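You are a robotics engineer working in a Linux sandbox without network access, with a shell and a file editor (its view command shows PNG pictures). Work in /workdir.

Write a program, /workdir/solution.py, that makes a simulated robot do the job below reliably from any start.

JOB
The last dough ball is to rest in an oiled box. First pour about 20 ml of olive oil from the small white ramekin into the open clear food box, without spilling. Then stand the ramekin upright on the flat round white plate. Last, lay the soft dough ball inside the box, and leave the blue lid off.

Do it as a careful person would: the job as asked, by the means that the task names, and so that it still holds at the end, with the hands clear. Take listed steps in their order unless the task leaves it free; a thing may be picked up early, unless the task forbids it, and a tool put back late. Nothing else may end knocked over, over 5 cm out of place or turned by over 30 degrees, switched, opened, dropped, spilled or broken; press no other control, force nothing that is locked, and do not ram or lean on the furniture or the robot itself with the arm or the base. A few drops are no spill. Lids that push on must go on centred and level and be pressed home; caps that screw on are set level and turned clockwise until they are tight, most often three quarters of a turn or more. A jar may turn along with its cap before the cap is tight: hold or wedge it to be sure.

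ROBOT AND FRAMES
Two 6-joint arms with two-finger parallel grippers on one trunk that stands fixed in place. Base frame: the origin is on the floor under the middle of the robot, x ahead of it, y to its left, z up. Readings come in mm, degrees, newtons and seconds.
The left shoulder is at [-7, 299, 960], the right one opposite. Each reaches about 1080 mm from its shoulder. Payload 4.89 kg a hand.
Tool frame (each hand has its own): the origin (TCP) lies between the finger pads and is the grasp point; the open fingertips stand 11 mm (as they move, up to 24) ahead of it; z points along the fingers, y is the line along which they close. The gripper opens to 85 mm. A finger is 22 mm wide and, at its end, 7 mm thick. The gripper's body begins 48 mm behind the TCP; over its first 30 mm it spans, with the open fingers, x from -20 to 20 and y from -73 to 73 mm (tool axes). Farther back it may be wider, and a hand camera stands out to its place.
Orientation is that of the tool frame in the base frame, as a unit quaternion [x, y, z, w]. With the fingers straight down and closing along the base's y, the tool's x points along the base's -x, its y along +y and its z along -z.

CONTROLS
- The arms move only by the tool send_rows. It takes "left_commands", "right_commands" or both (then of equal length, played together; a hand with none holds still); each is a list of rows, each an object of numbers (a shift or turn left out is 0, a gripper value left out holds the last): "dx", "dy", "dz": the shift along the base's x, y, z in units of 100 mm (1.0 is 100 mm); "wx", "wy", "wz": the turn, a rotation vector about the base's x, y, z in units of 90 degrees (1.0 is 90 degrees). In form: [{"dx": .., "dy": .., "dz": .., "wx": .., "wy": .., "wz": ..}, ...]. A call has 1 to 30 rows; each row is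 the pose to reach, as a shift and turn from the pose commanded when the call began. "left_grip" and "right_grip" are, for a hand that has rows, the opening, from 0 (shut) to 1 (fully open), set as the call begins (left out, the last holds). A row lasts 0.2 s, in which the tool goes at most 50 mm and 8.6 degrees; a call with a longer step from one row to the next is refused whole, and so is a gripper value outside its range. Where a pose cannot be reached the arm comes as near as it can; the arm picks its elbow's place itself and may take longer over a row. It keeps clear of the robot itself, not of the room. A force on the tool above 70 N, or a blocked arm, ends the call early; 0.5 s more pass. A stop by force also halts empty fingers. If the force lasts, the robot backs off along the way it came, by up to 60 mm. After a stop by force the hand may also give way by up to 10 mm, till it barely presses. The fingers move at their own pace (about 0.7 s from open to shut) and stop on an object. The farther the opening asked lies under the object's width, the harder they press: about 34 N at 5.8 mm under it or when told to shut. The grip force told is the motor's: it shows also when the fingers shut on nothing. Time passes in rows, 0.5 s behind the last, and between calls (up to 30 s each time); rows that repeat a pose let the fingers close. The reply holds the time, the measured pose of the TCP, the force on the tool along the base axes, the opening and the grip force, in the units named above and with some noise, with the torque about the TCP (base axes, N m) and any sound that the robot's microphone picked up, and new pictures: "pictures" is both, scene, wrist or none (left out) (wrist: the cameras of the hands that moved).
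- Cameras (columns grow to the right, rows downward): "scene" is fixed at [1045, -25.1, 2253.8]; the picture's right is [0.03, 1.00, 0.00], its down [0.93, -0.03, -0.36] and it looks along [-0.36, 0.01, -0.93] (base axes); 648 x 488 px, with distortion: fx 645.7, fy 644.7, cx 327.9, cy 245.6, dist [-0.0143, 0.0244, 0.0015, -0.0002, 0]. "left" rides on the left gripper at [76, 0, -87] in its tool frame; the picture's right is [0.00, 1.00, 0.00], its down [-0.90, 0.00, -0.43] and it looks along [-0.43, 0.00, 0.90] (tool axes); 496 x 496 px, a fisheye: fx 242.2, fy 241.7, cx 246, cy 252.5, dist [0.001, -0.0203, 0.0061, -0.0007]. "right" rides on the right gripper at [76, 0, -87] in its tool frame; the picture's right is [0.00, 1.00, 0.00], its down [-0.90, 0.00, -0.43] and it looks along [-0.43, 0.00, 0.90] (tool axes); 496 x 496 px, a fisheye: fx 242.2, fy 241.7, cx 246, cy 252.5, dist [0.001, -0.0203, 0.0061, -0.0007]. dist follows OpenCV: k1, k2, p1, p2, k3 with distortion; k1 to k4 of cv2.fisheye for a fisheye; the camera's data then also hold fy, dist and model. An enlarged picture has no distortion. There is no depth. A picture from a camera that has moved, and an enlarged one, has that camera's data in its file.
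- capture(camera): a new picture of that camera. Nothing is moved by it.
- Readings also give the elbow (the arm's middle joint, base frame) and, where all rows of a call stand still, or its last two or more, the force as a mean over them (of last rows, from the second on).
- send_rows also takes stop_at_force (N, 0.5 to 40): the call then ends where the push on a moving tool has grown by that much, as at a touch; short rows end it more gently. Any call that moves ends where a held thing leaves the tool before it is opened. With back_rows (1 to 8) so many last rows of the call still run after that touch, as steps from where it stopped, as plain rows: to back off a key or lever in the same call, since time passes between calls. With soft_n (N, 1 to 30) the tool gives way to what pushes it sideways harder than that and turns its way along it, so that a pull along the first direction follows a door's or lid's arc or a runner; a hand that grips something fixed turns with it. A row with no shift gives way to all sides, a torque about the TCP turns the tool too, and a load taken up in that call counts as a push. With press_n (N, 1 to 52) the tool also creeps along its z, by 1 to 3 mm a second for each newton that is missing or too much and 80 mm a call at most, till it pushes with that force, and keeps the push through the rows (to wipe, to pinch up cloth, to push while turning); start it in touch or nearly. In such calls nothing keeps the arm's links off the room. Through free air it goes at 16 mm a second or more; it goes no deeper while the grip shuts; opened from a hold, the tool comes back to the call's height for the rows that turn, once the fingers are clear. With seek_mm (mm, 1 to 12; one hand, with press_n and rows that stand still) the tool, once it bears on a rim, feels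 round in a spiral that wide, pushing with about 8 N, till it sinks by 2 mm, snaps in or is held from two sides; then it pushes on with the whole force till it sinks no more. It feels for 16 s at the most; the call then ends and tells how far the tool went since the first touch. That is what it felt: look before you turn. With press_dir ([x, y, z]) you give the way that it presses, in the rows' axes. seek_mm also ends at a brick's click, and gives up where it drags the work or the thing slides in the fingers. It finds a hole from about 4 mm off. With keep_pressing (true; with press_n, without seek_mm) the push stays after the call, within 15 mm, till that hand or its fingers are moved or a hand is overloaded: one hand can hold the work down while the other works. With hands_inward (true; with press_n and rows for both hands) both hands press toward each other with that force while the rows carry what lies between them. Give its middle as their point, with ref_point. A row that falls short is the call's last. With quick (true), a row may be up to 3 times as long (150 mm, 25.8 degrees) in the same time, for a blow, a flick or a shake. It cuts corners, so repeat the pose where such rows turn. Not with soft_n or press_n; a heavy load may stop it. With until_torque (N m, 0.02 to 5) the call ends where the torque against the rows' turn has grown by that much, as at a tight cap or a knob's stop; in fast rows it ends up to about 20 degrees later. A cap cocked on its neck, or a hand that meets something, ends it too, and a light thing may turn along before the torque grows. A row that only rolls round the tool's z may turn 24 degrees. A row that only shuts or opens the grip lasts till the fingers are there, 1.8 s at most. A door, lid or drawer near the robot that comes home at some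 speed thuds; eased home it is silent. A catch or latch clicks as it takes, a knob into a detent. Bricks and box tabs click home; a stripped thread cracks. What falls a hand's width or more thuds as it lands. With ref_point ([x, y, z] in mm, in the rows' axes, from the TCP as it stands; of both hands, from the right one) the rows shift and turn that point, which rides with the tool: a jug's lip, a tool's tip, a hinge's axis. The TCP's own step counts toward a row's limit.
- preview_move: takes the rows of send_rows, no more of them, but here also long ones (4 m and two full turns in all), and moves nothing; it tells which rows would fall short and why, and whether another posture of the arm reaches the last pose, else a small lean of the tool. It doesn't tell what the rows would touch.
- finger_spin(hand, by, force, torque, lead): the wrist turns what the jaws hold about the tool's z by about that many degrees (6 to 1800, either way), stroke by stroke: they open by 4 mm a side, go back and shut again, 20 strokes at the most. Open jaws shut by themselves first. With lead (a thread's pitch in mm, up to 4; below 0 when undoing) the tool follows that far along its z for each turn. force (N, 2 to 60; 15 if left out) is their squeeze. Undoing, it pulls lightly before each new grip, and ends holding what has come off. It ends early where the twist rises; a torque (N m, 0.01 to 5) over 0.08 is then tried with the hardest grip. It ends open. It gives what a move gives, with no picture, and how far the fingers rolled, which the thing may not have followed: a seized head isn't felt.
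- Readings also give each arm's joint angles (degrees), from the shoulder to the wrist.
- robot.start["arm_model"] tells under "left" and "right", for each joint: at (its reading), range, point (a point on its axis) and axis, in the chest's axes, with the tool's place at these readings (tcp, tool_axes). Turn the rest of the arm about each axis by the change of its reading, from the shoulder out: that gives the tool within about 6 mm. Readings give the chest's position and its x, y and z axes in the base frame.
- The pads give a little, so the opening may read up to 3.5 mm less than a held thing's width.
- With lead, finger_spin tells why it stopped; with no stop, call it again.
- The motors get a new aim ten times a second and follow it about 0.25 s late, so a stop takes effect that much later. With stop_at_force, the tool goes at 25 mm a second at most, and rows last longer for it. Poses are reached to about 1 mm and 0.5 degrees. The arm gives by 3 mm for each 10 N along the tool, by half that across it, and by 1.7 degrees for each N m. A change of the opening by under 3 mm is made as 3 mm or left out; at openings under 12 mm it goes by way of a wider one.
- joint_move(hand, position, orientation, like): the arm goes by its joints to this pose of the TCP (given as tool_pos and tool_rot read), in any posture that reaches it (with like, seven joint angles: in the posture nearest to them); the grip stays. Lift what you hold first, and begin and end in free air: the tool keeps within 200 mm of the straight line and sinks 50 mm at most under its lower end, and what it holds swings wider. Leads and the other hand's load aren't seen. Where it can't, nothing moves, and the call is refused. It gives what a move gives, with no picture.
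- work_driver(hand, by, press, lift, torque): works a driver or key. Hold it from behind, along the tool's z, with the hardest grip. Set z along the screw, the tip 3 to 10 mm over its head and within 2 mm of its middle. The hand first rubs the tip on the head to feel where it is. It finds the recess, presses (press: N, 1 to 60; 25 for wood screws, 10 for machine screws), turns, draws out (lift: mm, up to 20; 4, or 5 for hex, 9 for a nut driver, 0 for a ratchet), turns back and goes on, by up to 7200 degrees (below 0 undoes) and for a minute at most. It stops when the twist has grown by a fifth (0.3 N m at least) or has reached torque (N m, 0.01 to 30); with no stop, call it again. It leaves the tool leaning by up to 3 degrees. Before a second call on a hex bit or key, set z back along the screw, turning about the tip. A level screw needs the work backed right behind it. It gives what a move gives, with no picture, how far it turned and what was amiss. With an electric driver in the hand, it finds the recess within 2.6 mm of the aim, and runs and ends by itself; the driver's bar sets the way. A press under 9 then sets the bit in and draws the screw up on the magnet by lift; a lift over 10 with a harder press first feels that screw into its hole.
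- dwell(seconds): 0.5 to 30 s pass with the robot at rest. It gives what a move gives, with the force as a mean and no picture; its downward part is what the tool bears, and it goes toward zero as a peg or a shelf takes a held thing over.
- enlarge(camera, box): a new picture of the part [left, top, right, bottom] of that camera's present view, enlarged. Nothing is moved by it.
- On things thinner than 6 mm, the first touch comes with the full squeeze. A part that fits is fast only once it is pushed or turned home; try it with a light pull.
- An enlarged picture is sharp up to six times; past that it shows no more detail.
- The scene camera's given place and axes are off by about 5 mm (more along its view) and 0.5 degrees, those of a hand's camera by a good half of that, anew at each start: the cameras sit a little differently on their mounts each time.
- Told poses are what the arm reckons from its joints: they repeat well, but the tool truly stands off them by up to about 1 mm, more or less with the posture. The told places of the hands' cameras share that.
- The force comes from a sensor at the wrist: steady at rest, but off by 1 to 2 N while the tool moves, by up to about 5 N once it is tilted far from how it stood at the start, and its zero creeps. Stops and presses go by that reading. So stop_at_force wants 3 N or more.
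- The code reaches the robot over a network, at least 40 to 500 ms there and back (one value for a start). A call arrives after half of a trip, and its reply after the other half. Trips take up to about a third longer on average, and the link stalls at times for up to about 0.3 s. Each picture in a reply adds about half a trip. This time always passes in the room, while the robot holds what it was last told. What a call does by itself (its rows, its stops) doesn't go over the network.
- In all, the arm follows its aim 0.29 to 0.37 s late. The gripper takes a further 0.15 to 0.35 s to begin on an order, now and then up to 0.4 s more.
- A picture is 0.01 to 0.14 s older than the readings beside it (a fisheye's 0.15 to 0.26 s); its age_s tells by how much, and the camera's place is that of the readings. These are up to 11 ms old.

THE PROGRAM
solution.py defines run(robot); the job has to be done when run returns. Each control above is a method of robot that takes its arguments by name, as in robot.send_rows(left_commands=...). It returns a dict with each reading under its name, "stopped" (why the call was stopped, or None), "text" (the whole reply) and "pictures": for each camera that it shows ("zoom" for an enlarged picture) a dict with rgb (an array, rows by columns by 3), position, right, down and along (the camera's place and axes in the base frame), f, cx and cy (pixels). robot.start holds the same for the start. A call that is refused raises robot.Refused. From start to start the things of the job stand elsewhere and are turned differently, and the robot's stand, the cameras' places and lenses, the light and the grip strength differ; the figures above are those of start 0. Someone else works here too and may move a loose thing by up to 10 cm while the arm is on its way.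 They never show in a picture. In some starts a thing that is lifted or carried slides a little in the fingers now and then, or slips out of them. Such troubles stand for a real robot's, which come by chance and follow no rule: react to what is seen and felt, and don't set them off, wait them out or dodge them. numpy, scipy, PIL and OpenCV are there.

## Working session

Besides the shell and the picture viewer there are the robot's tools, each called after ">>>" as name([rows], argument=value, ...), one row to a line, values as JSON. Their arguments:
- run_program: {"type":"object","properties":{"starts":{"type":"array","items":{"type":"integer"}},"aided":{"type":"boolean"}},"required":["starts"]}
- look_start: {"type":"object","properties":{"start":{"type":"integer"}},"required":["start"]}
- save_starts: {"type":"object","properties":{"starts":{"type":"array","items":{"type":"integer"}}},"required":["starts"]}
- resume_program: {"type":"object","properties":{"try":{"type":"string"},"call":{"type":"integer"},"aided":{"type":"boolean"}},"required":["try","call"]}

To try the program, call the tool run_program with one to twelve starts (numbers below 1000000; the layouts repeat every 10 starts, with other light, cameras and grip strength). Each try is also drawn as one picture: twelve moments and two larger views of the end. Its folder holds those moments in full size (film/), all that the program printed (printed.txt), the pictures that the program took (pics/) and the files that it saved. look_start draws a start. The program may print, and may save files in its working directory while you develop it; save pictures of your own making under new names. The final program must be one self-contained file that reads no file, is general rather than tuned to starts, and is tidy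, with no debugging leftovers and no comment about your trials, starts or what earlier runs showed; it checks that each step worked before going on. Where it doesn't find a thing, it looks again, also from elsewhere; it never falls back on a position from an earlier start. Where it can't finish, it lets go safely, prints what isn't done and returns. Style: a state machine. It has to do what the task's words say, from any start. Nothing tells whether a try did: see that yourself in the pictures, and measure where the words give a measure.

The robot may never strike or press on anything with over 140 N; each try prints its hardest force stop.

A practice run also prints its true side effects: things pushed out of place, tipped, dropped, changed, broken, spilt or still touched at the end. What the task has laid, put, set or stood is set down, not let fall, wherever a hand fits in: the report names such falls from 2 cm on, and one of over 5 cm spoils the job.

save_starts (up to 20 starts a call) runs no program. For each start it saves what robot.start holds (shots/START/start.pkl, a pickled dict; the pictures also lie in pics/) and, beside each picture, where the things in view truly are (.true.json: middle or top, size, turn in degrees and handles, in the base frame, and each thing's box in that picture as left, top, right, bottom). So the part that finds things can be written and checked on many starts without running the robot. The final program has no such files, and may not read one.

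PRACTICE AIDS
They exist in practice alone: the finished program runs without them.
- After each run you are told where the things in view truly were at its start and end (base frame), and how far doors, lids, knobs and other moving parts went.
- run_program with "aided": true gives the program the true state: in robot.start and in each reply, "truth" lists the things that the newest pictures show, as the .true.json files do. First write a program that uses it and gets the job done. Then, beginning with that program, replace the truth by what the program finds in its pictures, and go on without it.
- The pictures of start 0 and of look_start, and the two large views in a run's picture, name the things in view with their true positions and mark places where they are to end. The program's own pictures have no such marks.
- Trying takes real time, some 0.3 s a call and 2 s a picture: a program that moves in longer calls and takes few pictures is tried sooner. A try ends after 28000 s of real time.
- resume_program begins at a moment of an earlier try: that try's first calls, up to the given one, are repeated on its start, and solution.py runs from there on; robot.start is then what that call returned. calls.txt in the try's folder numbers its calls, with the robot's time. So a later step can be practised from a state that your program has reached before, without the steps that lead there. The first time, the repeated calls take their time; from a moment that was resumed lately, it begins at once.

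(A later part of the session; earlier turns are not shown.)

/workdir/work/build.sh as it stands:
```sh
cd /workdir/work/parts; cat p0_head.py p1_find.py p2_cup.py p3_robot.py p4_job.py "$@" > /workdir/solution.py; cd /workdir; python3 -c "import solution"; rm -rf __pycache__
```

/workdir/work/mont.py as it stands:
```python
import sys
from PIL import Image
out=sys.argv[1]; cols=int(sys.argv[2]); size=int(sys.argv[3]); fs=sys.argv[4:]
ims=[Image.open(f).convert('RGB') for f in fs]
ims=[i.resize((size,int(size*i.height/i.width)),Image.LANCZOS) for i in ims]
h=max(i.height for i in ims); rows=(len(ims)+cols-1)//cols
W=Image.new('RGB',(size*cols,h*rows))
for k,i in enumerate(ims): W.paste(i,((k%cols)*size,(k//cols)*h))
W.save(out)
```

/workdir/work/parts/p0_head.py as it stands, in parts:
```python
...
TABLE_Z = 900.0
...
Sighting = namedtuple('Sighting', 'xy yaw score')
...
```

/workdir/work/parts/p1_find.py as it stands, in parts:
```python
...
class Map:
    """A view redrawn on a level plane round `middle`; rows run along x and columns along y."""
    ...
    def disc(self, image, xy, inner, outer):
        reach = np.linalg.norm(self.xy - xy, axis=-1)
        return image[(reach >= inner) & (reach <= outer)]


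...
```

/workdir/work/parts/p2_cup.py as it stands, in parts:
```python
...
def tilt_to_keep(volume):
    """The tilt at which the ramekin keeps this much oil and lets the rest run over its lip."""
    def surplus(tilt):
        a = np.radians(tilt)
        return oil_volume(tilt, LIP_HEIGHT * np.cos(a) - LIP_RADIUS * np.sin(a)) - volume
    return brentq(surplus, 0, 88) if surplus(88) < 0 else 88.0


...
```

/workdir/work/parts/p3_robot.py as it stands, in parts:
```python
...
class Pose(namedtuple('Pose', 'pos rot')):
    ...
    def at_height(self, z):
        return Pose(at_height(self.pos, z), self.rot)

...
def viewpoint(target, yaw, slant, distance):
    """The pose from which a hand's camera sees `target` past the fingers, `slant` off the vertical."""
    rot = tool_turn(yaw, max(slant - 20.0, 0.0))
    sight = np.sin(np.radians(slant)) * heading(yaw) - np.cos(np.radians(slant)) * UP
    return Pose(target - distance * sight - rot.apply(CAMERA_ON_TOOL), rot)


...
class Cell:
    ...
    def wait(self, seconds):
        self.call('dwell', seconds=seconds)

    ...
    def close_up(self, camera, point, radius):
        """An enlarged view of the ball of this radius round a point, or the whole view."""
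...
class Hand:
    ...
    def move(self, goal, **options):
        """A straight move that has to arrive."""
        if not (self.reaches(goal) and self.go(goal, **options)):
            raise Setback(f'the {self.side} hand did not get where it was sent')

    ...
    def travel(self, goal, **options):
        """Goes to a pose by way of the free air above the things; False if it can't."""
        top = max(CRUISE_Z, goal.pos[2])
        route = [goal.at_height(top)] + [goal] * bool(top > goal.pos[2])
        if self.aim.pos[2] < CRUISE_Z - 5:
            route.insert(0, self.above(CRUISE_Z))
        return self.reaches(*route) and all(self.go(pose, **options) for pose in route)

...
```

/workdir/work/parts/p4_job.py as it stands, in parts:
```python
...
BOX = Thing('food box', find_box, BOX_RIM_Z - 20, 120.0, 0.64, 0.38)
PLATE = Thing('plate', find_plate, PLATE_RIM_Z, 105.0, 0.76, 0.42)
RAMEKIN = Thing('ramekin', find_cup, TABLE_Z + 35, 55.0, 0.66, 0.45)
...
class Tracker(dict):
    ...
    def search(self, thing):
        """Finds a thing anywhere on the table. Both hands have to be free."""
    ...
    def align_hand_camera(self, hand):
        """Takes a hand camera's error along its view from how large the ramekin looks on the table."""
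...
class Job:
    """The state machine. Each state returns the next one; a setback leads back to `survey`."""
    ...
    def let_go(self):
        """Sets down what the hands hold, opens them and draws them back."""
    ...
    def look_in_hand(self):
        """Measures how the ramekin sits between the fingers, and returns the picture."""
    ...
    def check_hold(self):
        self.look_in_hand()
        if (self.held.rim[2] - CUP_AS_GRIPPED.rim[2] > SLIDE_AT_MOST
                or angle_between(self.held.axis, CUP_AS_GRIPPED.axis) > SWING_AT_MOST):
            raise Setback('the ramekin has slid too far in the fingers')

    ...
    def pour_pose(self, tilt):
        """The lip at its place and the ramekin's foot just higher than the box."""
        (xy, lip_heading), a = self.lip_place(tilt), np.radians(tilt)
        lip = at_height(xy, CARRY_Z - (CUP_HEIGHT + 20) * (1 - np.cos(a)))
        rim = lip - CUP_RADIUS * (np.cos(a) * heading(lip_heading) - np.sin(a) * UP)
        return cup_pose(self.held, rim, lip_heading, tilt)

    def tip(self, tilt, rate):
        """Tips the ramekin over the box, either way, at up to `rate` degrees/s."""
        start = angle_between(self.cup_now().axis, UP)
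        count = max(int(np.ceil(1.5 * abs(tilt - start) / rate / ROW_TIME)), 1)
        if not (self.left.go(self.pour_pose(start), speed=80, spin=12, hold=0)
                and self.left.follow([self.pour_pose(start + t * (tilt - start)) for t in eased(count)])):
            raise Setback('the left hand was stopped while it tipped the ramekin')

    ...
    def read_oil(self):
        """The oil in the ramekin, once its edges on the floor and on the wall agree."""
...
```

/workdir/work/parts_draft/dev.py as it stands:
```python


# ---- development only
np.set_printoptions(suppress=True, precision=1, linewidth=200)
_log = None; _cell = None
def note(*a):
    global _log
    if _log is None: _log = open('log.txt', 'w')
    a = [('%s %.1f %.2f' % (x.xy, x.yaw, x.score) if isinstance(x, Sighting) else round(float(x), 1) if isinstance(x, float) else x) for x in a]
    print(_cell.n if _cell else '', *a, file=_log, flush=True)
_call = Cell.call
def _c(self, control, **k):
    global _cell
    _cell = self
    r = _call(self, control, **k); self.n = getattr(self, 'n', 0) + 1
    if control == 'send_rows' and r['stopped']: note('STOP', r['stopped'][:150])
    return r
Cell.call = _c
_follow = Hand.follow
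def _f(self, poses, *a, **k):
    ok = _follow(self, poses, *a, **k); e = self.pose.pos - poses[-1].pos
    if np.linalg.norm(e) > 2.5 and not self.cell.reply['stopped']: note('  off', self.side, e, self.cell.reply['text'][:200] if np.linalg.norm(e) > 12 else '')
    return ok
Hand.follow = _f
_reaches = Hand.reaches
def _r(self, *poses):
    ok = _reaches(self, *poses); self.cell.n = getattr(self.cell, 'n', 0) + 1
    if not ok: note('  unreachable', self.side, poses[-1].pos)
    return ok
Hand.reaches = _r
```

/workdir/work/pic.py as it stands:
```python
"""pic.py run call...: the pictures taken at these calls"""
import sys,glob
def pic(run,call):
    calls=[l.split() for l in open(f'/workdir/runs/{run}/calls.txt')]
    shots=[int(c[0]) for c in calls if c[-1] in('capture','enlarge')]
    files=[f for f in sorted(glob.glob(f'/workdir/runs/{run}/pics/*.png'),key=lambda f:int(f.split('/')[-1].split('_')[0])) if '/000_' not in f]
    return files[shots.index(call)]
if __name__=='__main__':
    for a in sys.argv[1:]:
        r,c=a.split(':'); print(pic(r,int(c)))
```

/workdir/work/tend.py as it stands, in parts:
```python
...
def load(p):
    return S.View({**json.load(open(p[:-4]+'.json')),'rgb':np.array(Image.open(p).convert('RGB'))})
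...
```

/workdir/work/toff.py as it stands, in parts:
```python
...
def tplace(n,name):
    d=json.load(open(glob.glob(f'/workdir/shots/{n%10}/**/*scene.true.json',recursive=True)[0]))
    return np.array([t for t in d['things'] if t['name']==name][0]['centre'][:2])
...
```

View /workdir/runs/028_start85/film.png

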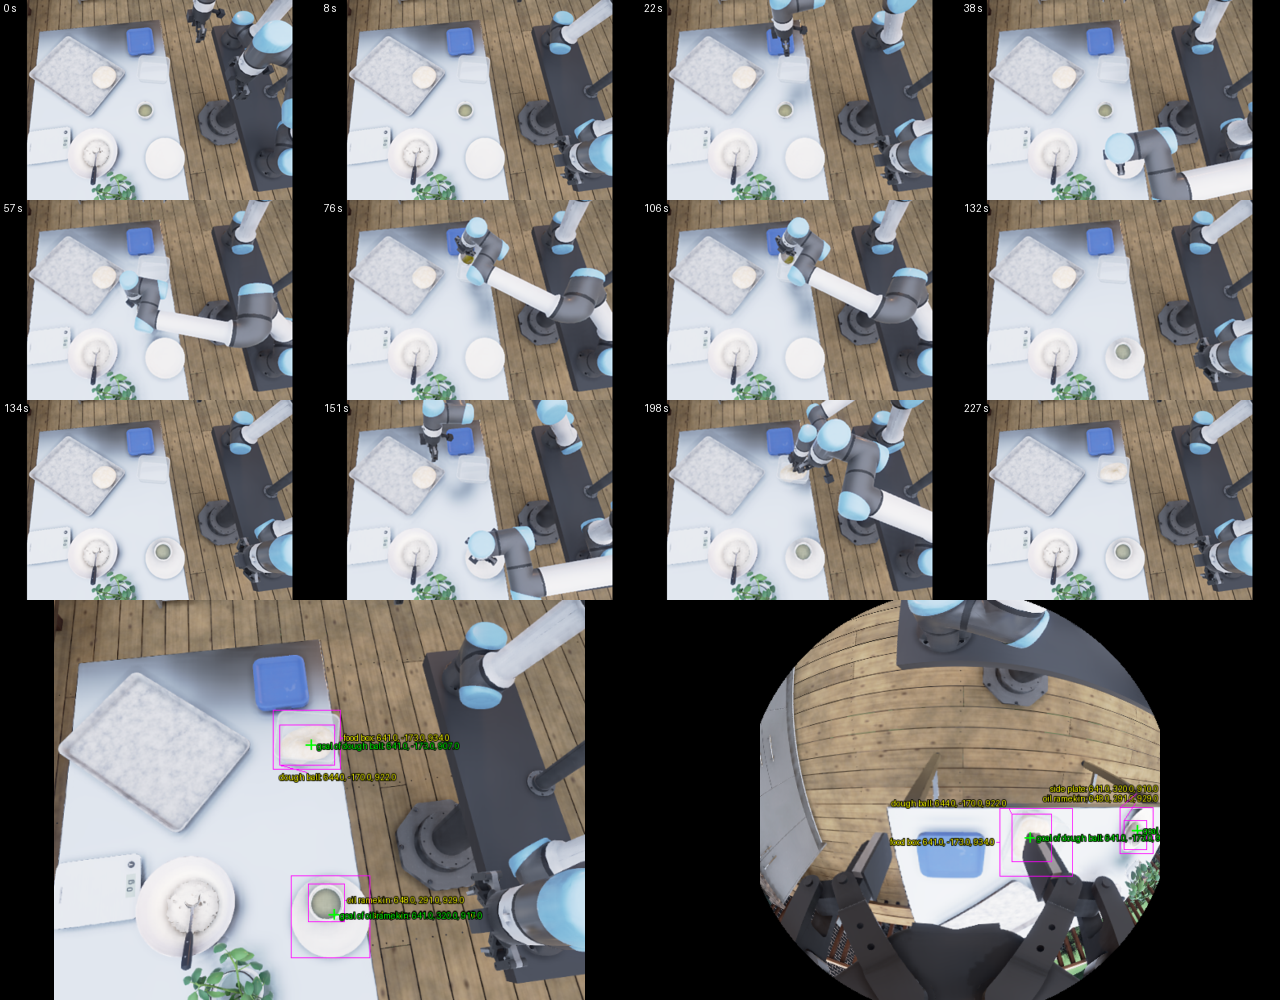

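```bash
cd /workdir; cat runs/028_start85/printed.txt; python3 work/mont.py work/m0.png 3 500 $(python3 work/pic.py 028_start85:93) $(python3 work/pic.py 028_start85:96) $(python3 work/pic.py 028_start85:100 2>/dev/null || python3 work/pic.py 028_start85:99)
```

```text
Setback: the left hand did not get where it was sent.
Oil poured: 19.9 of 34.7 ml.
All done.
```

View /workdir/work/m0.png

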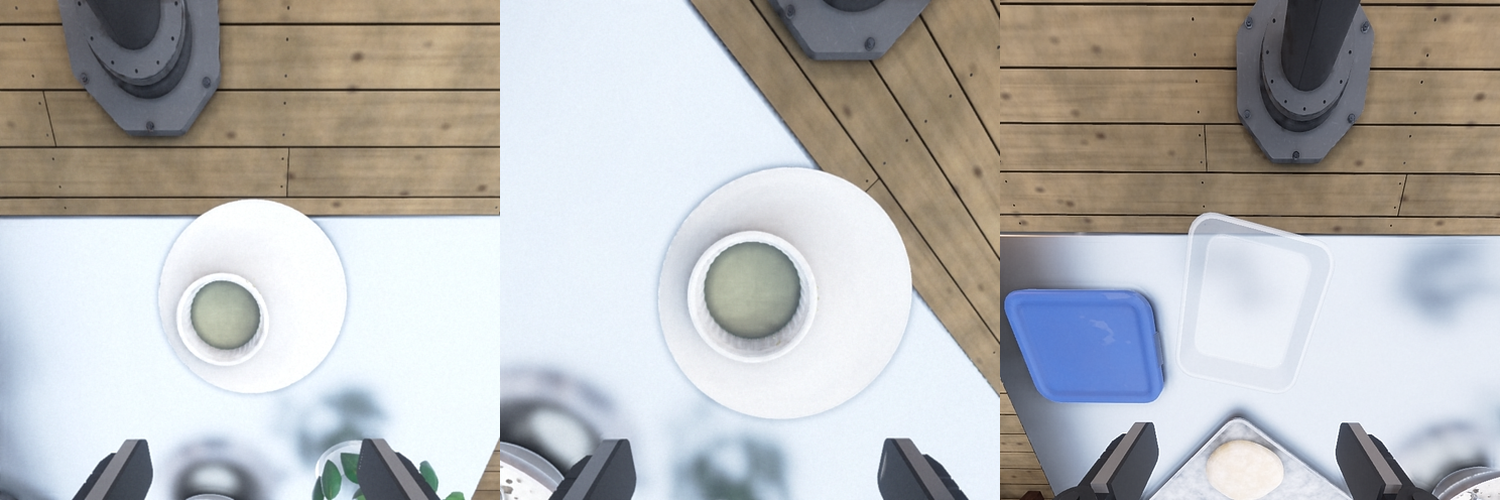

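```bash
cd /workdir/work; cat > tboxoil.py <<'E'
from toff import *
import cv2
tiles=[]
for run in sys.argv[1:]:
    n=int(run.split('start')[1]); L=open(f'/workdir/runs/{run}/log.txt').read().splitlines()
    i=[k for k,l in enumerate(L) if '== look_at_dough' in l][0]
    a=[int(l.split()[0]) for l in L if 'spot food box right' in l][0]; b=[int(l.split()[0]) for l in L[i:] if 'spot food box right' in l][0]
    xy=tplace(n,'food box'); ms=[S.Map(load(pic(run,c)),903,xy,130,0.8) for c in (a,b)]
    y=[np.median(m.disc(m.yellow,xy,0,55))-np.median(m.disc(m.yellow,xy,125,130)) for m in ms]
    print(run,'yellowness before/after',np.round(y,4))
    d=cv2.GaussianBlur(ms[1].yellow-ms[0].yellow,(0,0),2); d-=np.median(d)
    tiles.append(np.vstack([np.exp(ms[1].log)-4,np.dstack([128+d*2500]*3)]).clip(0,255).astype(np.uint8))
Image.fromarray(np.hstack(tiles)).save('m0.png')
E
python3 tboxoil.py 028_start85 028_start66 028_start79 028_start81
```

```text
028_start85 yellowness before/after [-0.  0.]
028_start66 yellowness before/after [0. 0.]
028_start79 yellowness before/after [0. 0.]
028_start81 yellowness before/after [-0.  0.]
```

View /workdir/work/m0.png

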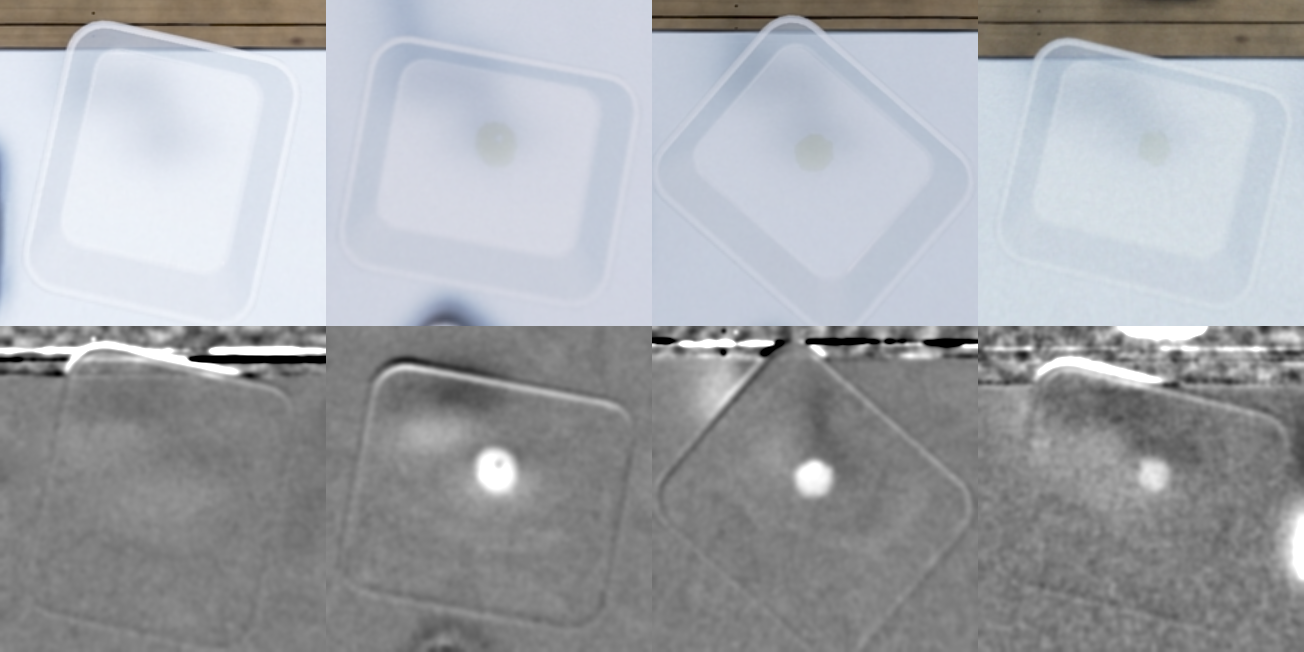

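```bash
cd /workdir/work; sed -i 's/if .== look_at_dough. in l/if re.search("== (look_at|take)_dough",l)/; s/np.round(y,4)/np.round(np.array(y)*1000).tolist()/' tboxoil.py; python3 tboxoil.py 020_start5 020_start6 018_start42 018_start46; cat ../runs/020_start5/printed.txt ../runs/020_start6/printed.txt; ls ../runs/003_start0 ../runs/002_start0 ../runs/005_start0; grep -il "ml" ../runs/00[2-5]_start0/printed.txt
```

```text
020_start5 yellowness before/after [-1.0, 2.0]
020_start6 yellowness before/after [4.0, 6.0]
018_start42 yellowness before/after [-0.0, 3.0]
018_start46 yellowness before/after [6.0, 6.0]
scenario 5
Oil poured: 27.0 of 34.3 ml.
All done.
scenario 6
Oil poured: 7.7 of 34.2 ml.
All done.
../runs/002_start0:
calls.txt
film
film.png
l_side.pkl
l_side.png
l_side_z.pkl
l_side_z.png
l_top.pkl
l_top.png
l_top_z.pkl
l_top_z.png
pics
printed.txt
r_box.pkl
r_box.png
r_top.pkl
r_top.png
solution.py
z_box.pkl
z_box.png
z_dough.pkl
z_dough.png
z_ram.pkl
z_ram.png

../runs/003_start0:
calls.txt
film
film.png
pics
printed.txt
r0.pkl
r0.png
r1.pkl
r1.png
r2.pkl
r2.png
r3.pkl
r3.png
solution.py
z0.pkl
z0.png
z1.pkl
z1.png
z2.pkl
z2.png
z3.pkl
z3.png

../runs/005_start0:
calls.txt
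film
film.png
l0.pkl
l0.png
l1.pkl
l1.png
lgrip.pkl
lgrip.png
llift.pkl
llift.png
lpre.pkl
lpre.png
lt51.pkl
lt51.png
lt57.pkl
lt57.png
lt63.pkl
lt63.png
lz0.pkl
lz0.png
lz1.pkl
lz1.png
lzgrip.pkl
lzgrip.png
lzlift.pkl
lzlift.png
lzpre.pkl
lzpre.png
lzt51.pkl
lzt51.png
lzt57.pkl
lzt57.png
lzt63.pkl
lzt63.png
pics
printed.txt
r0.pkl
r0.png
r1.pkl
r1.png
rt51.pkl
rt51.png
rt57.pkl
rt57.png
rt63.pkl
rt63.png
rz0.pkl
rz0.png
rz1.pkl
rz1.png
rzt51.pkl
rzt51.png
rzt57.pkl
rzt57.png
rzt63.pkl
rzt63.png
solution.py
```

View /workdir/work/m0.png

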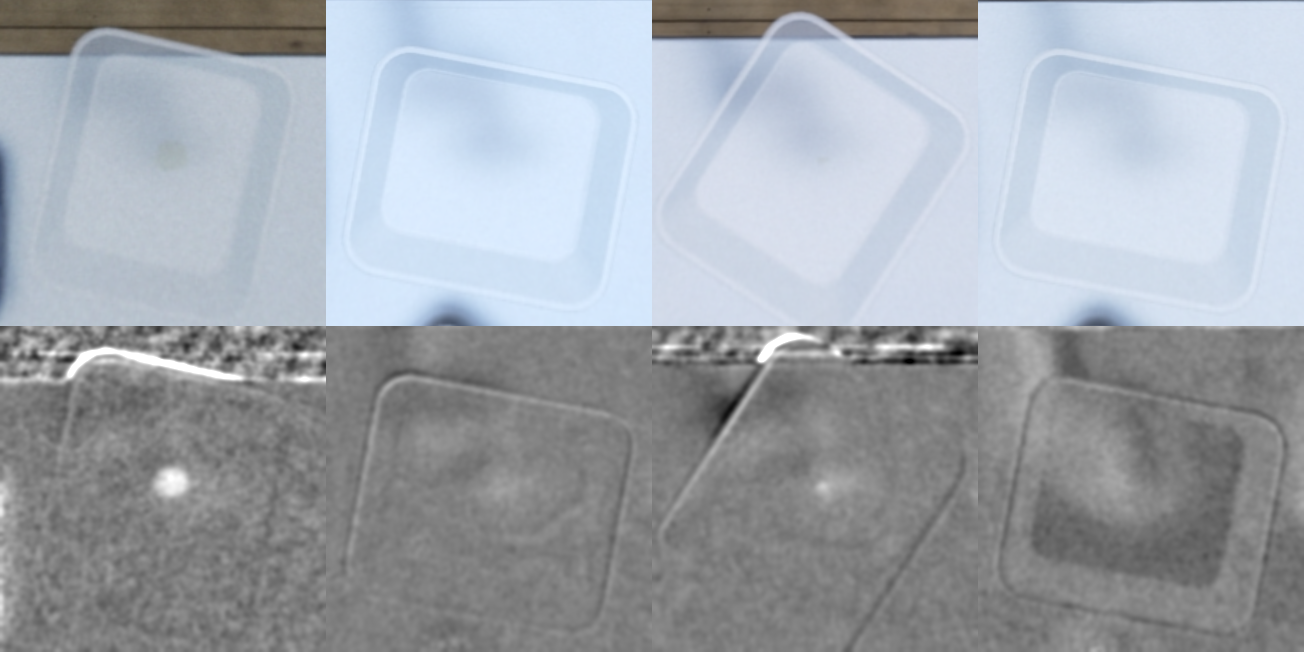

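```bash
cd /workdir; cat > work/parts/spill.py <<'E'


# ---- control experiment, development only: the same pour, but over the bare table
def run(robot):
    job = Job(robot); T = job.things
    state = job.survey
    while state != job.carry_to_box: state = state()
    T[BOX] = Sighting(T[RAMEKIN].xy + [-40, 0], 0, 1)
    job.box_moved = lambda: False
    while state != job.stand_ramekin: state = state()
    print('gauge', job.oil_at_first, job.oil_left, job.oil_at_first - job.oil_left)
    state()
    job.left.travel(viewpoint(at_height(T[BOX].xy, TABLE_Z), 0, 10, 380)); job.cell.close_up('left', at_height(T[BOX].xy, TABLE_Z), 200)
    job.let_go()
E
sh work/build.sh dev.py spill.py
```

```text
(no output)
```

>>> run_program(starts=[66,73])

```text
start 66: the program ran to its end; ended at 134 s after 89 calls; force stops 0; side effects: spilled 20 ml or g; something was spilt; picture: runs/029_start66/film.png
truly, at the start (base frame, mm): oil ramekin middle [642.0, -6.0, 923.0], turned 94.0 degrees; food box middle [639.0, -205.0, 934.0], turned 79.0 degrees; side plate middle [607.0, 240.0, 910.0], turned 89.0 degrees; dough ball middle [885.0, -229.0, 917.0]; lid middle [650.0, -450.0, 918.0], turned -90.0 degrees
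truly, at the end (base frame, mm): oil ramekin middle [607.0, 238.0, 929.0], turned 88.0 degrees; food box middle [639.0, -205.0, 934.0], turned 79.0 degrees; side plate middle [607.0, 240.0, 910.0], turned 89.0 degrees; dough ball middle [885.0, -229.0, 917.0]; lid middle [650.0, -450.0, 918.0], turned -90.0 degrees
truly, parts that move: kitchen scale tare button slides from 0 (shut) to 2 (open) mm: -0 at the start, -0 to -0 on the way, -0 at the end
gauge 34.77714782352556 15.180366114895026 19.596781708630534

start 73: the program ran to its end; ended at 138 s after 90 calls; force stops 0; side effects: spilled 24 ml or g; something was spilt; picture: runs/029_start73/film.png
truly, at the start (base frame, mm): oil ramekin middle [736.0, 69.0, 923.0], turned 163.0 degrees; food box middle [686.0, -149.0, 934.0], turned 82.0 degrees; side plate middle [632.0, 326.0, 910.0], turned 87.0 degrees; dough ball middle [935.0, -279.0, 917.0]
truly, at the end (base frame, mm): oil ramekin middle [632.0, 326.0, 929.0], turned 160.0 degrees; food box middle [686.0, -149.0, 934.0], turned 82.0 degrees; side plate middle [632.0, 326.0, 910.0], turned 87.0 degrees; dough ball middle [935.0, -279.0, 917.0]
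truly, parts that move: kitchen scale tare button slides from 0 (shut) to 2 (open) mm: -0 at the start, -0 to -0 on the way, -0 at the end
gauge 32.1994201976049 11.109210154599513 21.09021004300539
```

```bash
cd /workdir; for s in 66 73; do grep -E " oil |tilt (2|3|4)" runs/029_start$s/log.txt | cut -c1-170; done; for d in runs/02[678]_*; do echo "$d $(grep ' oil ' $d/log.txt | sed 's/.*oil \(\[[^]]*\]\).*/\1/' | tr '\n' ' ')"; done; c=$(grep ' oil ' runs/029_start66/log.txt | cut -d' ' -f1); d=$(grep ' oil ' runs/029_start73/log.txt | cut -d' ' -f1); f=""; for x in $c; do f="$f $(python3 work/pic.py 029_start66:$x)"; done; for x in $d; do f="$f $(python3 work/pic.py 029_start73:$x)"; done; python3 work/mont.py work/m0.png 2 600 $f
```

```text
53 fit 9.0 [ 9. 10. 10. 10.  9.  9.] x [ 0.4 -0.1  0.6  0.5  0.2] rim z 1054.3 tilt 27.3
53 oil [35.2 34.3] cup [629.47, -23.42, 1054.34] [-0.35701, 0.28734, 0.88865]
57 fit 9.0 [ 9.  9. 10. 10.  9. 10.] x [ 0.   0.  -0.4  0.1 -0. ] rim z 1053.7 tilt 38.5
65 fit 9.0 [ 9. 10.  9. 10.  8.  9.] x [ 0.1 -0.5  0.1 -0.   0. ] rim z 1053.9 tilt 27.4
65 oil [15.1 15.3] cup [629.44, -23.95, 1053.91] [-0.3626, 0.28172, 0.88819]
54 fit 9.0 [ 9. 10. 10. 10.  8. 10.] x [ 0.2  0.  -0.3  0.2 -0.3] rim z 1054.0 tilt 26.7
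54 oil [32.5 31.9] cup [724.59, 56.22, 1053.99] [-0.3917, 0.221, 0.893]
58 fit 9.0 [ 9.  9.  9. 10.  8. 10.] x [-0.1  0.2 -0.1 -0.1 -0.3] rim z 1053.7 tilt 39.3
66 fit 9.0 [ 9. 10.  9. 10.  8. 10.] x [-0.1 -0.2  0.2  0.1  0.3] rim z 1054.2 tilt 27.4
66 oil [11.3 10.9] cup [723.96, 55.25, 1054.18] [-0.40299, 0.22065, 0.88805]
runs/026_start60 [34.8 34.9] [13.8 15.3] 
runs/026_start61 [35.4 34.9] [15.5 17.1] 
runs/026_start62 [34.5 34.6] [14.4 14.4] 
runs/026_start63 [33.2 35.6] [13.2 15.1] 
runs/026_start64 [33.3 35.7] [12.7 13.6] 
runs/026_start65 [34.5 33.6] [13.3 14. ] 
runs/026_start66 [35.4 33.6] [14.4 14.6] 
runs/026_start67 [34.5 34.8] [14.  14.1] 
runs/026_start68 [35.5 34.3] [13.8 14.1] 
runs/026_start69 [34.  33.9] [12.5 12.9] 
runs/026_start70 [35.2 35.2] [14.9 16.7] 
runs/026_start71 [36.8 34.4] [16.  17.5] 
runs/027_start73 [32.9 31. ] [11.2 11.1] 
runs/027_start74 [32.7 32.9] [10.9 11. ] 
runs/027_start75 [34.  32.7] [13.  13.4] 
runs/027_start76 [34.2 34.9] [13.5 16.2] 
runs/027_start77 [35.2 32.6] [13.5 14.4] 
runs/027_start78 [34.7 34.2] [13.9 15.9] 
runs/027_start79 [34.4 36.3] [13.5 15.2] 
runs/027_start80 [34.5 36. ] [15.6 17.2] 
runs/027_start81 [36.1 33.5] [14.7 14.4] 
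runs/027_start83 [33.  34.3] [13.3 14.7] 
runs/027_start84 [35.9 34.7] [13.5 15.3] 
runs/027_start85 [34.5 35.6] [13.6 14.9] 
runs/028_start66 [34.7 34.3] [14.9 15.7] 
runs/028_start67 [34.3 33.3] [13.5 15.6] 
runs/028_start73 [32.4 32.1] [11.3 11. ] 
runs/028_start74 [33.3 32.6] [12.4 11.7] 
runs/028_start78 [35.8 34.6] [15.3 15.3] 
runs/028_start79 [32.8 35.5] [13.6 15. ] 
runs/028_start81 [33.5 33.4] [13.4 14.1] 
runs/028_start85 [34.6 34.9] [14.1 15.6] 
```

View /workdir/work/m0.png

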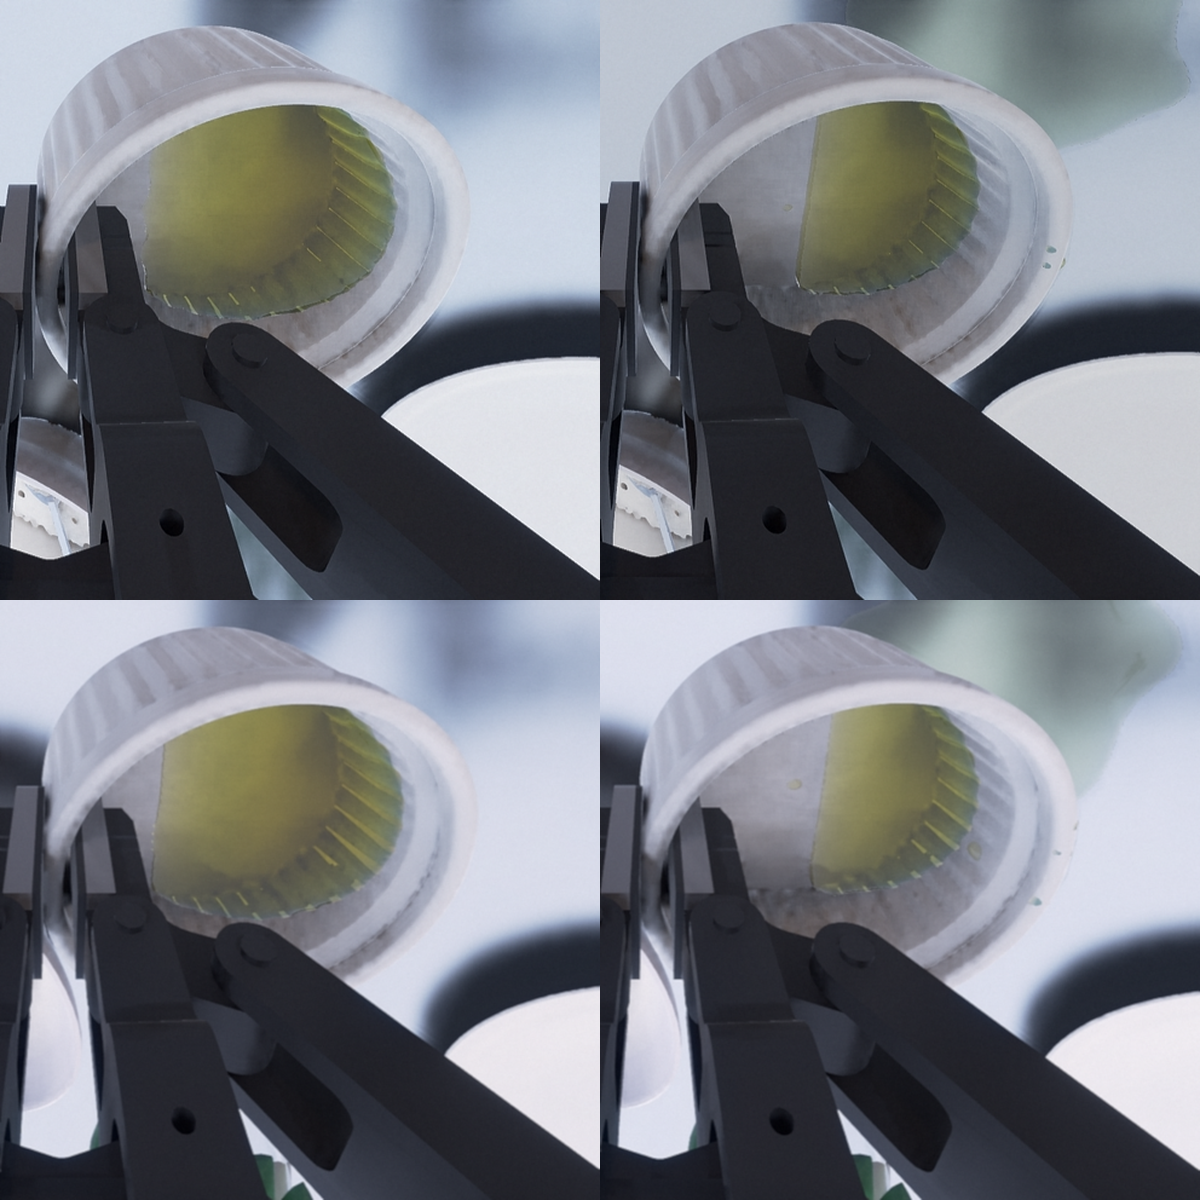

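```bash
cd /workdir; cat > work/parts/spill.py <<'E'


# ---- control experiment, development only: empty the ramekin over the bare table
def run(robot):
    job = Job(robot); T = job.things
    job.let_go(); T.search(BOX); T.search(RAMEKIN); T.align_hand_camera(job.left)
    state = job.look_at_ramekin
    while state != job.carry_to_box: state = state()
    T[BOX] = Sighting(T[RAMEKIN].xy + [-40, 0], 0, 1)
    job.left.move(job.pour_pose(0), speed=140); job.check_hold()
    first = job.read_oil()
    job.tip(40, 12); job.tip(86, 6); job.cell.wait(8)
    job.tip(27, 15); job.cell.wait(1.5); job.look_in_hand()
    print('gauge %.1f' % first, 'tilt', tilt_to_keep(1.0))
    job.tip(0, 20); T[BOX] = Sighting(np.array([0, -900.]), 0, 1); T[PLATE] = T[BOX]
    job.let_go()
E
sh work/build.sh dev.py spill.py
```

```text
(no output)
```

>>> run_program(starts=[73,74,66,71,61,75,81,67,63,78,79,70])

```text
start 73: the program ran to its end; ended at 118 s after 63 calls; force stops 0; side effects: spilled 38 ml or g; something was spilt; picture: runs/030_start73/film.png
truly, at the start (base frame, mm): oil ramekin middle [736.0, 69.0, 923.0], turned 163.0 degrees; food box middle [686.0, -149.0, 934.0], turned 82.0 degrees; side plate middle [632.0, 326.0, 910.0], turned 87.0 degrees; dough ball middle [935.0, -279.0, 917.0]
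truly, at the end (base frame, mm): oil ramekin middle [736.0, 71.0, 923.0], turned 176.0 degrees; food box middle [686.0, -149.0, 934.0], turned 82.0 degrees; side plate middle [632.0, 326.0, 910.0], turned 87.0 degrees; dough ball middle [935.0, -279.0, 917.0]
truly, parts that move: kitchen scale tare button slides from 0 (shut) to 2 (open) mm: -0 at the start, -0 to -0 on the way, -0 at the end
gauge 33.2 tilt 81.62234655822483

start 74: the program ran to its end; ended at 133 s after 71 calls; force stops 0; side effects: spilled 38 ml or g; something was spilt; picture: runs/030_start74/film.png
truly, at the start (base frame, mm): oil ramekin middle [682.0, 78.0, 923.0], turned 179.0 degrees; food box middle [591.0, -130.0, 934.0], turned -54.0 degrees; side plate middle [580.0, 417.0, 910.0], turned 174.0 degrees; dough ball middle [885.0, -179.0, 917.0]; lid middle [650.0, -400.0, 918.0], turned -90.0 degrees; basil sprig middle [812.0, 413.0, 997.0], turned -111.0 degrees; basil sprig middle [770.0, 476.0, 989.0], turned -85.0 degrees; basil sprig middle [803.0, 504.0, 999.0], turned -103.0 degrees
truly, at the end (base frame, mm): oil ramekin middle [683.0, 79.0, 923.0], turned -173.0 degrees; food box middle [591.0, -130.0, 934.0], turned -54.0 degrees; side plate middle [580.0, 417.0, 910.0], turned 174.0 degrees; dough ball middle [885.0, -179.0, 917.0]; lid middle [650.0, -400.0, 918.0], turned -90.0 degrees
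truly, parts that move: kitchen scale tare button slides from 0 (shut) to 2 (open) mm: -0 at the start, -0 to -0 on the way, -0 at the end
gauge 32.3 tilt 81.62234655822483

start 66: the program ran to its end; ended at 116 s after 63 calls; force stops 0; side effects: spilled 38 ml or g; something was spilt; picture: runs/030_start66/film.png
truly, at the start (base frame, mm): oil ramekin middle [642.0, -6.0, 923.0], turned 94.0 degrees; food box middle [639.0, -205.0, 934.0], turned 79.0 degrees; side plate middle [607.0, 240.0, 910.0], turned 89.0 degrees; dough ball middle [885.0, -229.0, 917.0]; lid middle [650.0, -450.0, 918.0], turned -90.0 degrees
truly, at the end (base frame, mm): oil ramekin middle [643.0, -5.0, 923.0], turned 96.0 degrees; food box middle [639.0, -205.0, 934.0], turned 79.0 degrees; side plate middle [607.0, 240.0, 910.0], turned 89.0 degrees; dough ball middle [885.0, -229.0, 917.0]; lid middle [650.0, -450.0, 918.0], turned -90.0 degrees
truly, parts that move: kitchen scale tare button slides from 0 (shut) to 2 (open) mm: -0 at the start, -0 to -0 on the way, -0 at the end
gauge 34.4 tilt 81.62234655822483

start 71: the program ran to its end; ended at 130 s after 63 calls; force stops 0; side effects: spilled 38 ml or g; something was spilt; picture: runs/030_start71/film.png
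truly, at the start (base frame, mm): oil ramekin middle [590.0, 100.0, 923.0], turned -90.0 degrees; food box middle [535.0, -72.0, 934.0], turned 76.0 degrees; side plate middle [563.0, 269.0, 910.0], turned -83.0 degrees; dough ball middle [835.0, -179.0, 917.0]; lid middle [600.0, -400.0, 918.0], turned -90.0 degrees; basil sprig middle [762.0, 413.0, 997.0], turned -111.0 degrees
truly, at the end (base frame, mm): oil ramekin middle [592.0, 103.0, 923.0], turned -80.0 degrees; food box middle [535.0, -72.0, 934.0], turned 76.0 degrees; side plate middle [563.0, 269.0, 910.0], turned -83.0 degrees; dough ball middle [835.0, -179.0, 917.0]; lid middle [600.0, -400.0, 918.0], turned -90.0 degrees; basil sprig middle [720.0, 476.0, 989.0], turned -85.0 degrees; basil sprig middle [762.0, 413.0, 997.0], turned -111.0 degrees; basil sprig middle [753.0, 504.0, 999.0], turned -103.0 degrees
gauge 34.3 tilt 81.62234655822483

start 61: the program ran to its end; ended at 117 s after 63 calls; force stops 0; side effects: spilled 38 ml or g; something was spilt; picture: runs/030_start61/film.png
truly, at the start (base frame, mm): oil ramekin middle [590.0, 100.0, 923.0], turned -90.0 degrees; food box middle [535.0, -72.0, 934.0], turned 76.0 degrees; side plate middle [563.0, 269.0, 910.0], turned -83.0 degrees; dough ball middle [835.0, -179.0, 917.0]; basil sprig middle [762.0, 413.0, 997.0], turned -111.0 degrees; basil sprig middle [720.0, 476.0, 989.0], turned -85.0 degrees; basil sprig middle [753.0, 504.0, 999.0], turned -103.0 degrees; basil sprig middle [827.0, 443.0, 986.0], turned -92.0 degrees; serving spoon middle [881.0, 299.0, 955.0], turned -87.0 degrees
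truly, at the end (base frame, mm): oil ramekin middle [591.0, 102.0, 923.0], turned -79.0 degrees; food box middle [535.0, -72.0, 934.0], turned 76.0 degrees; side plate middle [563.0, 269.0, 910.0], turned -83.0 degrees; dough ball middle [835.0, -179.0, 917.0]; lid middle [600.0, -400.0, 918.0], turned -90.0 degrees; basil sprig middle [720.0, 476.0, 989.0], turned -85.0 degrees; basil sprig middle [762.0, 413.0, 997.0], turned -111.0 degrees; basil sprig middle [753.0, 504.0, 999.0], turned -103.0 degrees
gauge 33.9 tilt 81.62234655822483

start 75: the program ran to its end; ended at 123 s after 71 calls; force stops 0; side effects: spilled 38 ml or g; something was spilt; picture: runs/030_start75/film.png
truly, at the start (base frame, mm): oil ramekin middle [715.0, 61.0, 923.0], turned -57.0 degrees; food box middle [641.0, -173.0, 934.0], turned 168.0 degrees; side plate middle [641.0, 320.0, 910.0], turned 6.0 degrees; dough ball middle [935.0, -179.0, 917.0]
truly, at the end (base frame, mm): oil ramekin middle [715.0, 62.0, 923.0], turned -41.0 degrees; food box middle [641.0, -173.0, 934.0], turned 168.0 degrees; side plate middle [641.0, 320.0, 910.0], turned 6.0 degrees; dough ball middle [935.0, -179.0, 917.0]
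truly, parts that move: kitchen scale tare button slides from 0 (shut) to 2 (open) mm: -0 at the start, -0 to -0 on the way, -0 at the end
gauge 34.0 tilt 81.62234655822483

start 81: the program crashed; ended at 40 s after 27 calls; force stops 0; side effects: oil dish is still touched; picture: runs/030_start81/film.png
truly, at the start (base frame, mm): oil ramekin middle [590.0, 100.0, 923.0], turned -90.0 degrees; food box middle [535.0, -72.0, 934.0], turned 77.0 degrees; side plate middle [563.0, 269.0, 910.0], turned -83.0 degrees; dough ball middle [835.0, -179.0, 917.0]; basil sprig middle [762.0, 413.0, 997.0], turned -111.0 degrees
truly, at the end (base frame, mm): oil ramekin middle [589.0, 100.0, 925.0], turned -88.0 degrees; food box middle [610.0, -63.0, 934.0], turned 75.0 degrees; side plate middle [563.0, 269.0, 910.0], turned -83.0 degrees; dough ball middle [835.0, -179.0, 917.0]; flour bowl middle [885.0, 254.0, 940.0], turned -90.0 degrees; basil sprig middle [762.0, 413.0, 997.0], turned -111.0 degrees; serving spoon middle [881.0, 299.0, 955.0], turned -87.0 degrees; lid middle [600.0, -400.0, 918.0], turned -90.0 degrees; basil sprig middle [720.0, 476.0, 989.0], turned -85.0 degrees; basil sprig middle [827.0, 444.0, 986.0], turned -92.0 degrees; wide glass middle [775.0, 466.0, 950.0], turned -90.0 degrees; kitchen scale tare button middle [1044.0, 125.0, 919.0], slid to -0.0 (shut 0.0, open 2.0)
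truly, parts that move: kitchen scale tare button slides from 0 (shut) to 2 (open) mm: -0 at the start, -0 to -0 on the way, -0 at the end
Traceback (most recent call last):
  File "solution.py", line 1240, in run
    while state != job.carry_to_box: state = state()
                                             ~~~~~^^
  File "solution.py", line 1228, in g
    try: return f(self)
                ~^^^^^^
  File "solution.py", line 958, in take_ramekin
    self.check_hold()
    ~~~~~~~~~~~~~~~^^
  File "solution.py", line 915, in check_hold
    raise Setback('the ramekin has slid too far in the fingers')
<run_path>.Setback: the ramekin has slid too far in the fingers

start 67: the program ran to its end; ended at 135 s after 63 calls; force stops 0; side effects: spilled 38 ml or g; something was spilt; picture: runs/030_start67/film.png
truly, at the start (base frame, mm): oil ramekin middle [615.0, -43.0, 923.0], turned 78.0 degrees; food box middle [547.0, -254.0, 934.0], turned 10.0 degrees; side plate middle [527.0, 199.0, 910.0], turned 96.0 degrees; dough ball middle [835.0, -279.0, 917.0]; lid middle [600.0, -500.0, 918.0], turned -90.0 degrees; basil sprig middle [762.0, 313.0, 997.0], turned -111.0 degrees
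truly, at the end (base frame, mm): oil ramekin middle [616.0, -41.0, 923.0], turned 74.0 degrees; food box middle [547.0, -254.0, 934.0], turned 10.0 degrees; side plate middle [527.0, 199.0, 910.0], turned 96.0 degrees; dough ball middle [835.0, -279.0, 917.0]; lid middle [600.0, -500.0, 918.0], turned -90.0 degrees; basil sprig middle [720.0, 376.0, 989.0], turned -85.0 degrees; basil sprig middle [753.0, 404.0, 999.0], turned -103.0 degrees
gauge 34.6 tilt 81.62234655822483

start 63: the program ran to its end; ended at 142 s after 63 calls; force stops 0; side effects: spilled 38 ml or g; something was spilt; picture: runs/030_start63/film.png
truly, at the start (base frame, mm): oil ramekin middle [736.0, 69.0, 923.0], turned 163.0 degrees; food box middle [686.0, -149.0, 934.0], turned 82.0 degrees; side plate middle [632.0, 326.0, 910.0], turned 87.0 degrees; dough ball middle [935.0, -279.0, 917.0]
truly, at the end (base frame, mm): oil ramekin middle [735.0, 71.0, 923.0], turned 179.0 degrees; food box middle [686.0, -149.0, 934.0], turned 82.0 degrees; side plate middle [632.0, 326.0, 910.0], turned 87.0 degrees; dough ball middle [935.0, -279.0, 917.0]
gauge 34.1 tilt 81.62234655822483

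start 78: the program ran to its end; ended at 115 s after 63 calls; force stops 0; side effects: spilled 38 ml or g; something was spilt; picture: runs/030_start78/film.png
truly, at the start (base frame, mm): oil ramekin middle [547.0, 222.0, 923.0], turned -145.0 degrees; food box middle [527.0, -105.0, 934.0], turned -96.0 degrees; side plate middle [524.0, 447.0, 910.0], turned 93.0 degrees; dough ball middle [835.0, -179.0, 917.0]; basil sprig middle [762.0, 413.0, 997.0], turned -111.0 degrees; basil sprig middle [720.0, 476.0, 989.0], turned -85.0 degrees; lid middle [600.0, -400.0, 918.0], turned -90.0 degrees; basil sprig middle [753.0, 504.0, 999.0], turned -103.0 degrees; basil sprig middle [827.0, 443.0, 986.0], turned -92.0 degrees
truly, at the end (base frame, mm): oil ramekin middle [549.0, 224.0, 923.0], turned -127.0 degrees; food box middle [527.0, -105.0, 934.0], turned -96.0 degrees; side plate middle [524.0, 447.0, 910.0], turned 93.0 degrees; dough ball middle [835.0, -179.0, 917.0]; lid middle [600.0, -400.0, 918.0], turned -90.0 degrees; basil sprig middle [720.0, 476.0, 989.0], turned -85.0 degrees; basil sprig middle [762.0, 413.0, 997.0], turned -111.0 degrees; basil sprig middle [753.0, 504.0, 999.0], turned -103.0 degrees
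gauge 34.3 tilt 81.62234655822483

start 79: the program ran to its end; ended at 117 s after 63 calls; force stops 0; side effects: spilled 39 ml or g; something was spilt; picture: runs/030_start79/film.png
truly, at the start (base frame, mm): oil ramekin middle [676.0, -26.0, 923.0], turned 159.0 degrees; food box middle [609.0, -253.0, 934.0], turned 49.0 degrees; side plate middle [650.0, 180.0, 910.0], turned -90.0 degrees; dough ball middle [885.0, -279.0, 917.0]; lid middle [650.0, -500.0, 918.0], turned -90.0 degrees
truly, at the end (base frame, mm): oil ramekin middle [676.0, -23.0, 923.0], turned 164.0 degrees; food box middle [609.0, -253.0, 934.0], turned 49.0 degrees; side plate middle [650.0, 180.0, 910.0], turned -90.0 degrees; dough ball middle [885.0, -279.0, 917.0]; lid middle [650.0, -500.0, 918.0], turned -90.0 degrees
truly, parts that move: kitchen scale tare button slides from 0 (shut) to 2 (open) mm: -0 at the start, -0 to -0 on the way, -0 at the end
gauge 34.9 tilt 81.62234655822483

start 70: the program ran to its end; ended at 113 s after 63 calls; force stops 0; side effects: spilled 38 ml or g; something was spilt; picture: runs/030_start70/film.png
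truly, at the start (base frame, mm): oil ramekin middle [679.0, 12.0, 923.0], turned 70.0 degrees; food box middle [607.0, -184.0, 934.0], turned -2.0 degrees; side plate middle [650.0, 230.0, 910.0], turned -90.0 degrees; dough ball middle [885.0, -229.0, 917.0]
truly, at the end (base frame, mm): oil ramekin middle [680.0, 13.0, 923.0], turned 78.0 degrees; food box middle [607.0, -184.0, 934.0], turned -2.0 degrees; side plate middle [650.0, 230.0, 910.0], turned -90.0 degrees; dough ball middle [885.0, -229.0, 917.0]; lid middle [650.0, -450.0, 918.0], turned -90.0 degrees
truly, parts that move: kitchen scale tare button slides from 0 (shut) to 2 (open) mm: -0 at the start, -0 to -0 on the way, -0 at the end
gauge 34.9 tilt 81.62234655822483
```

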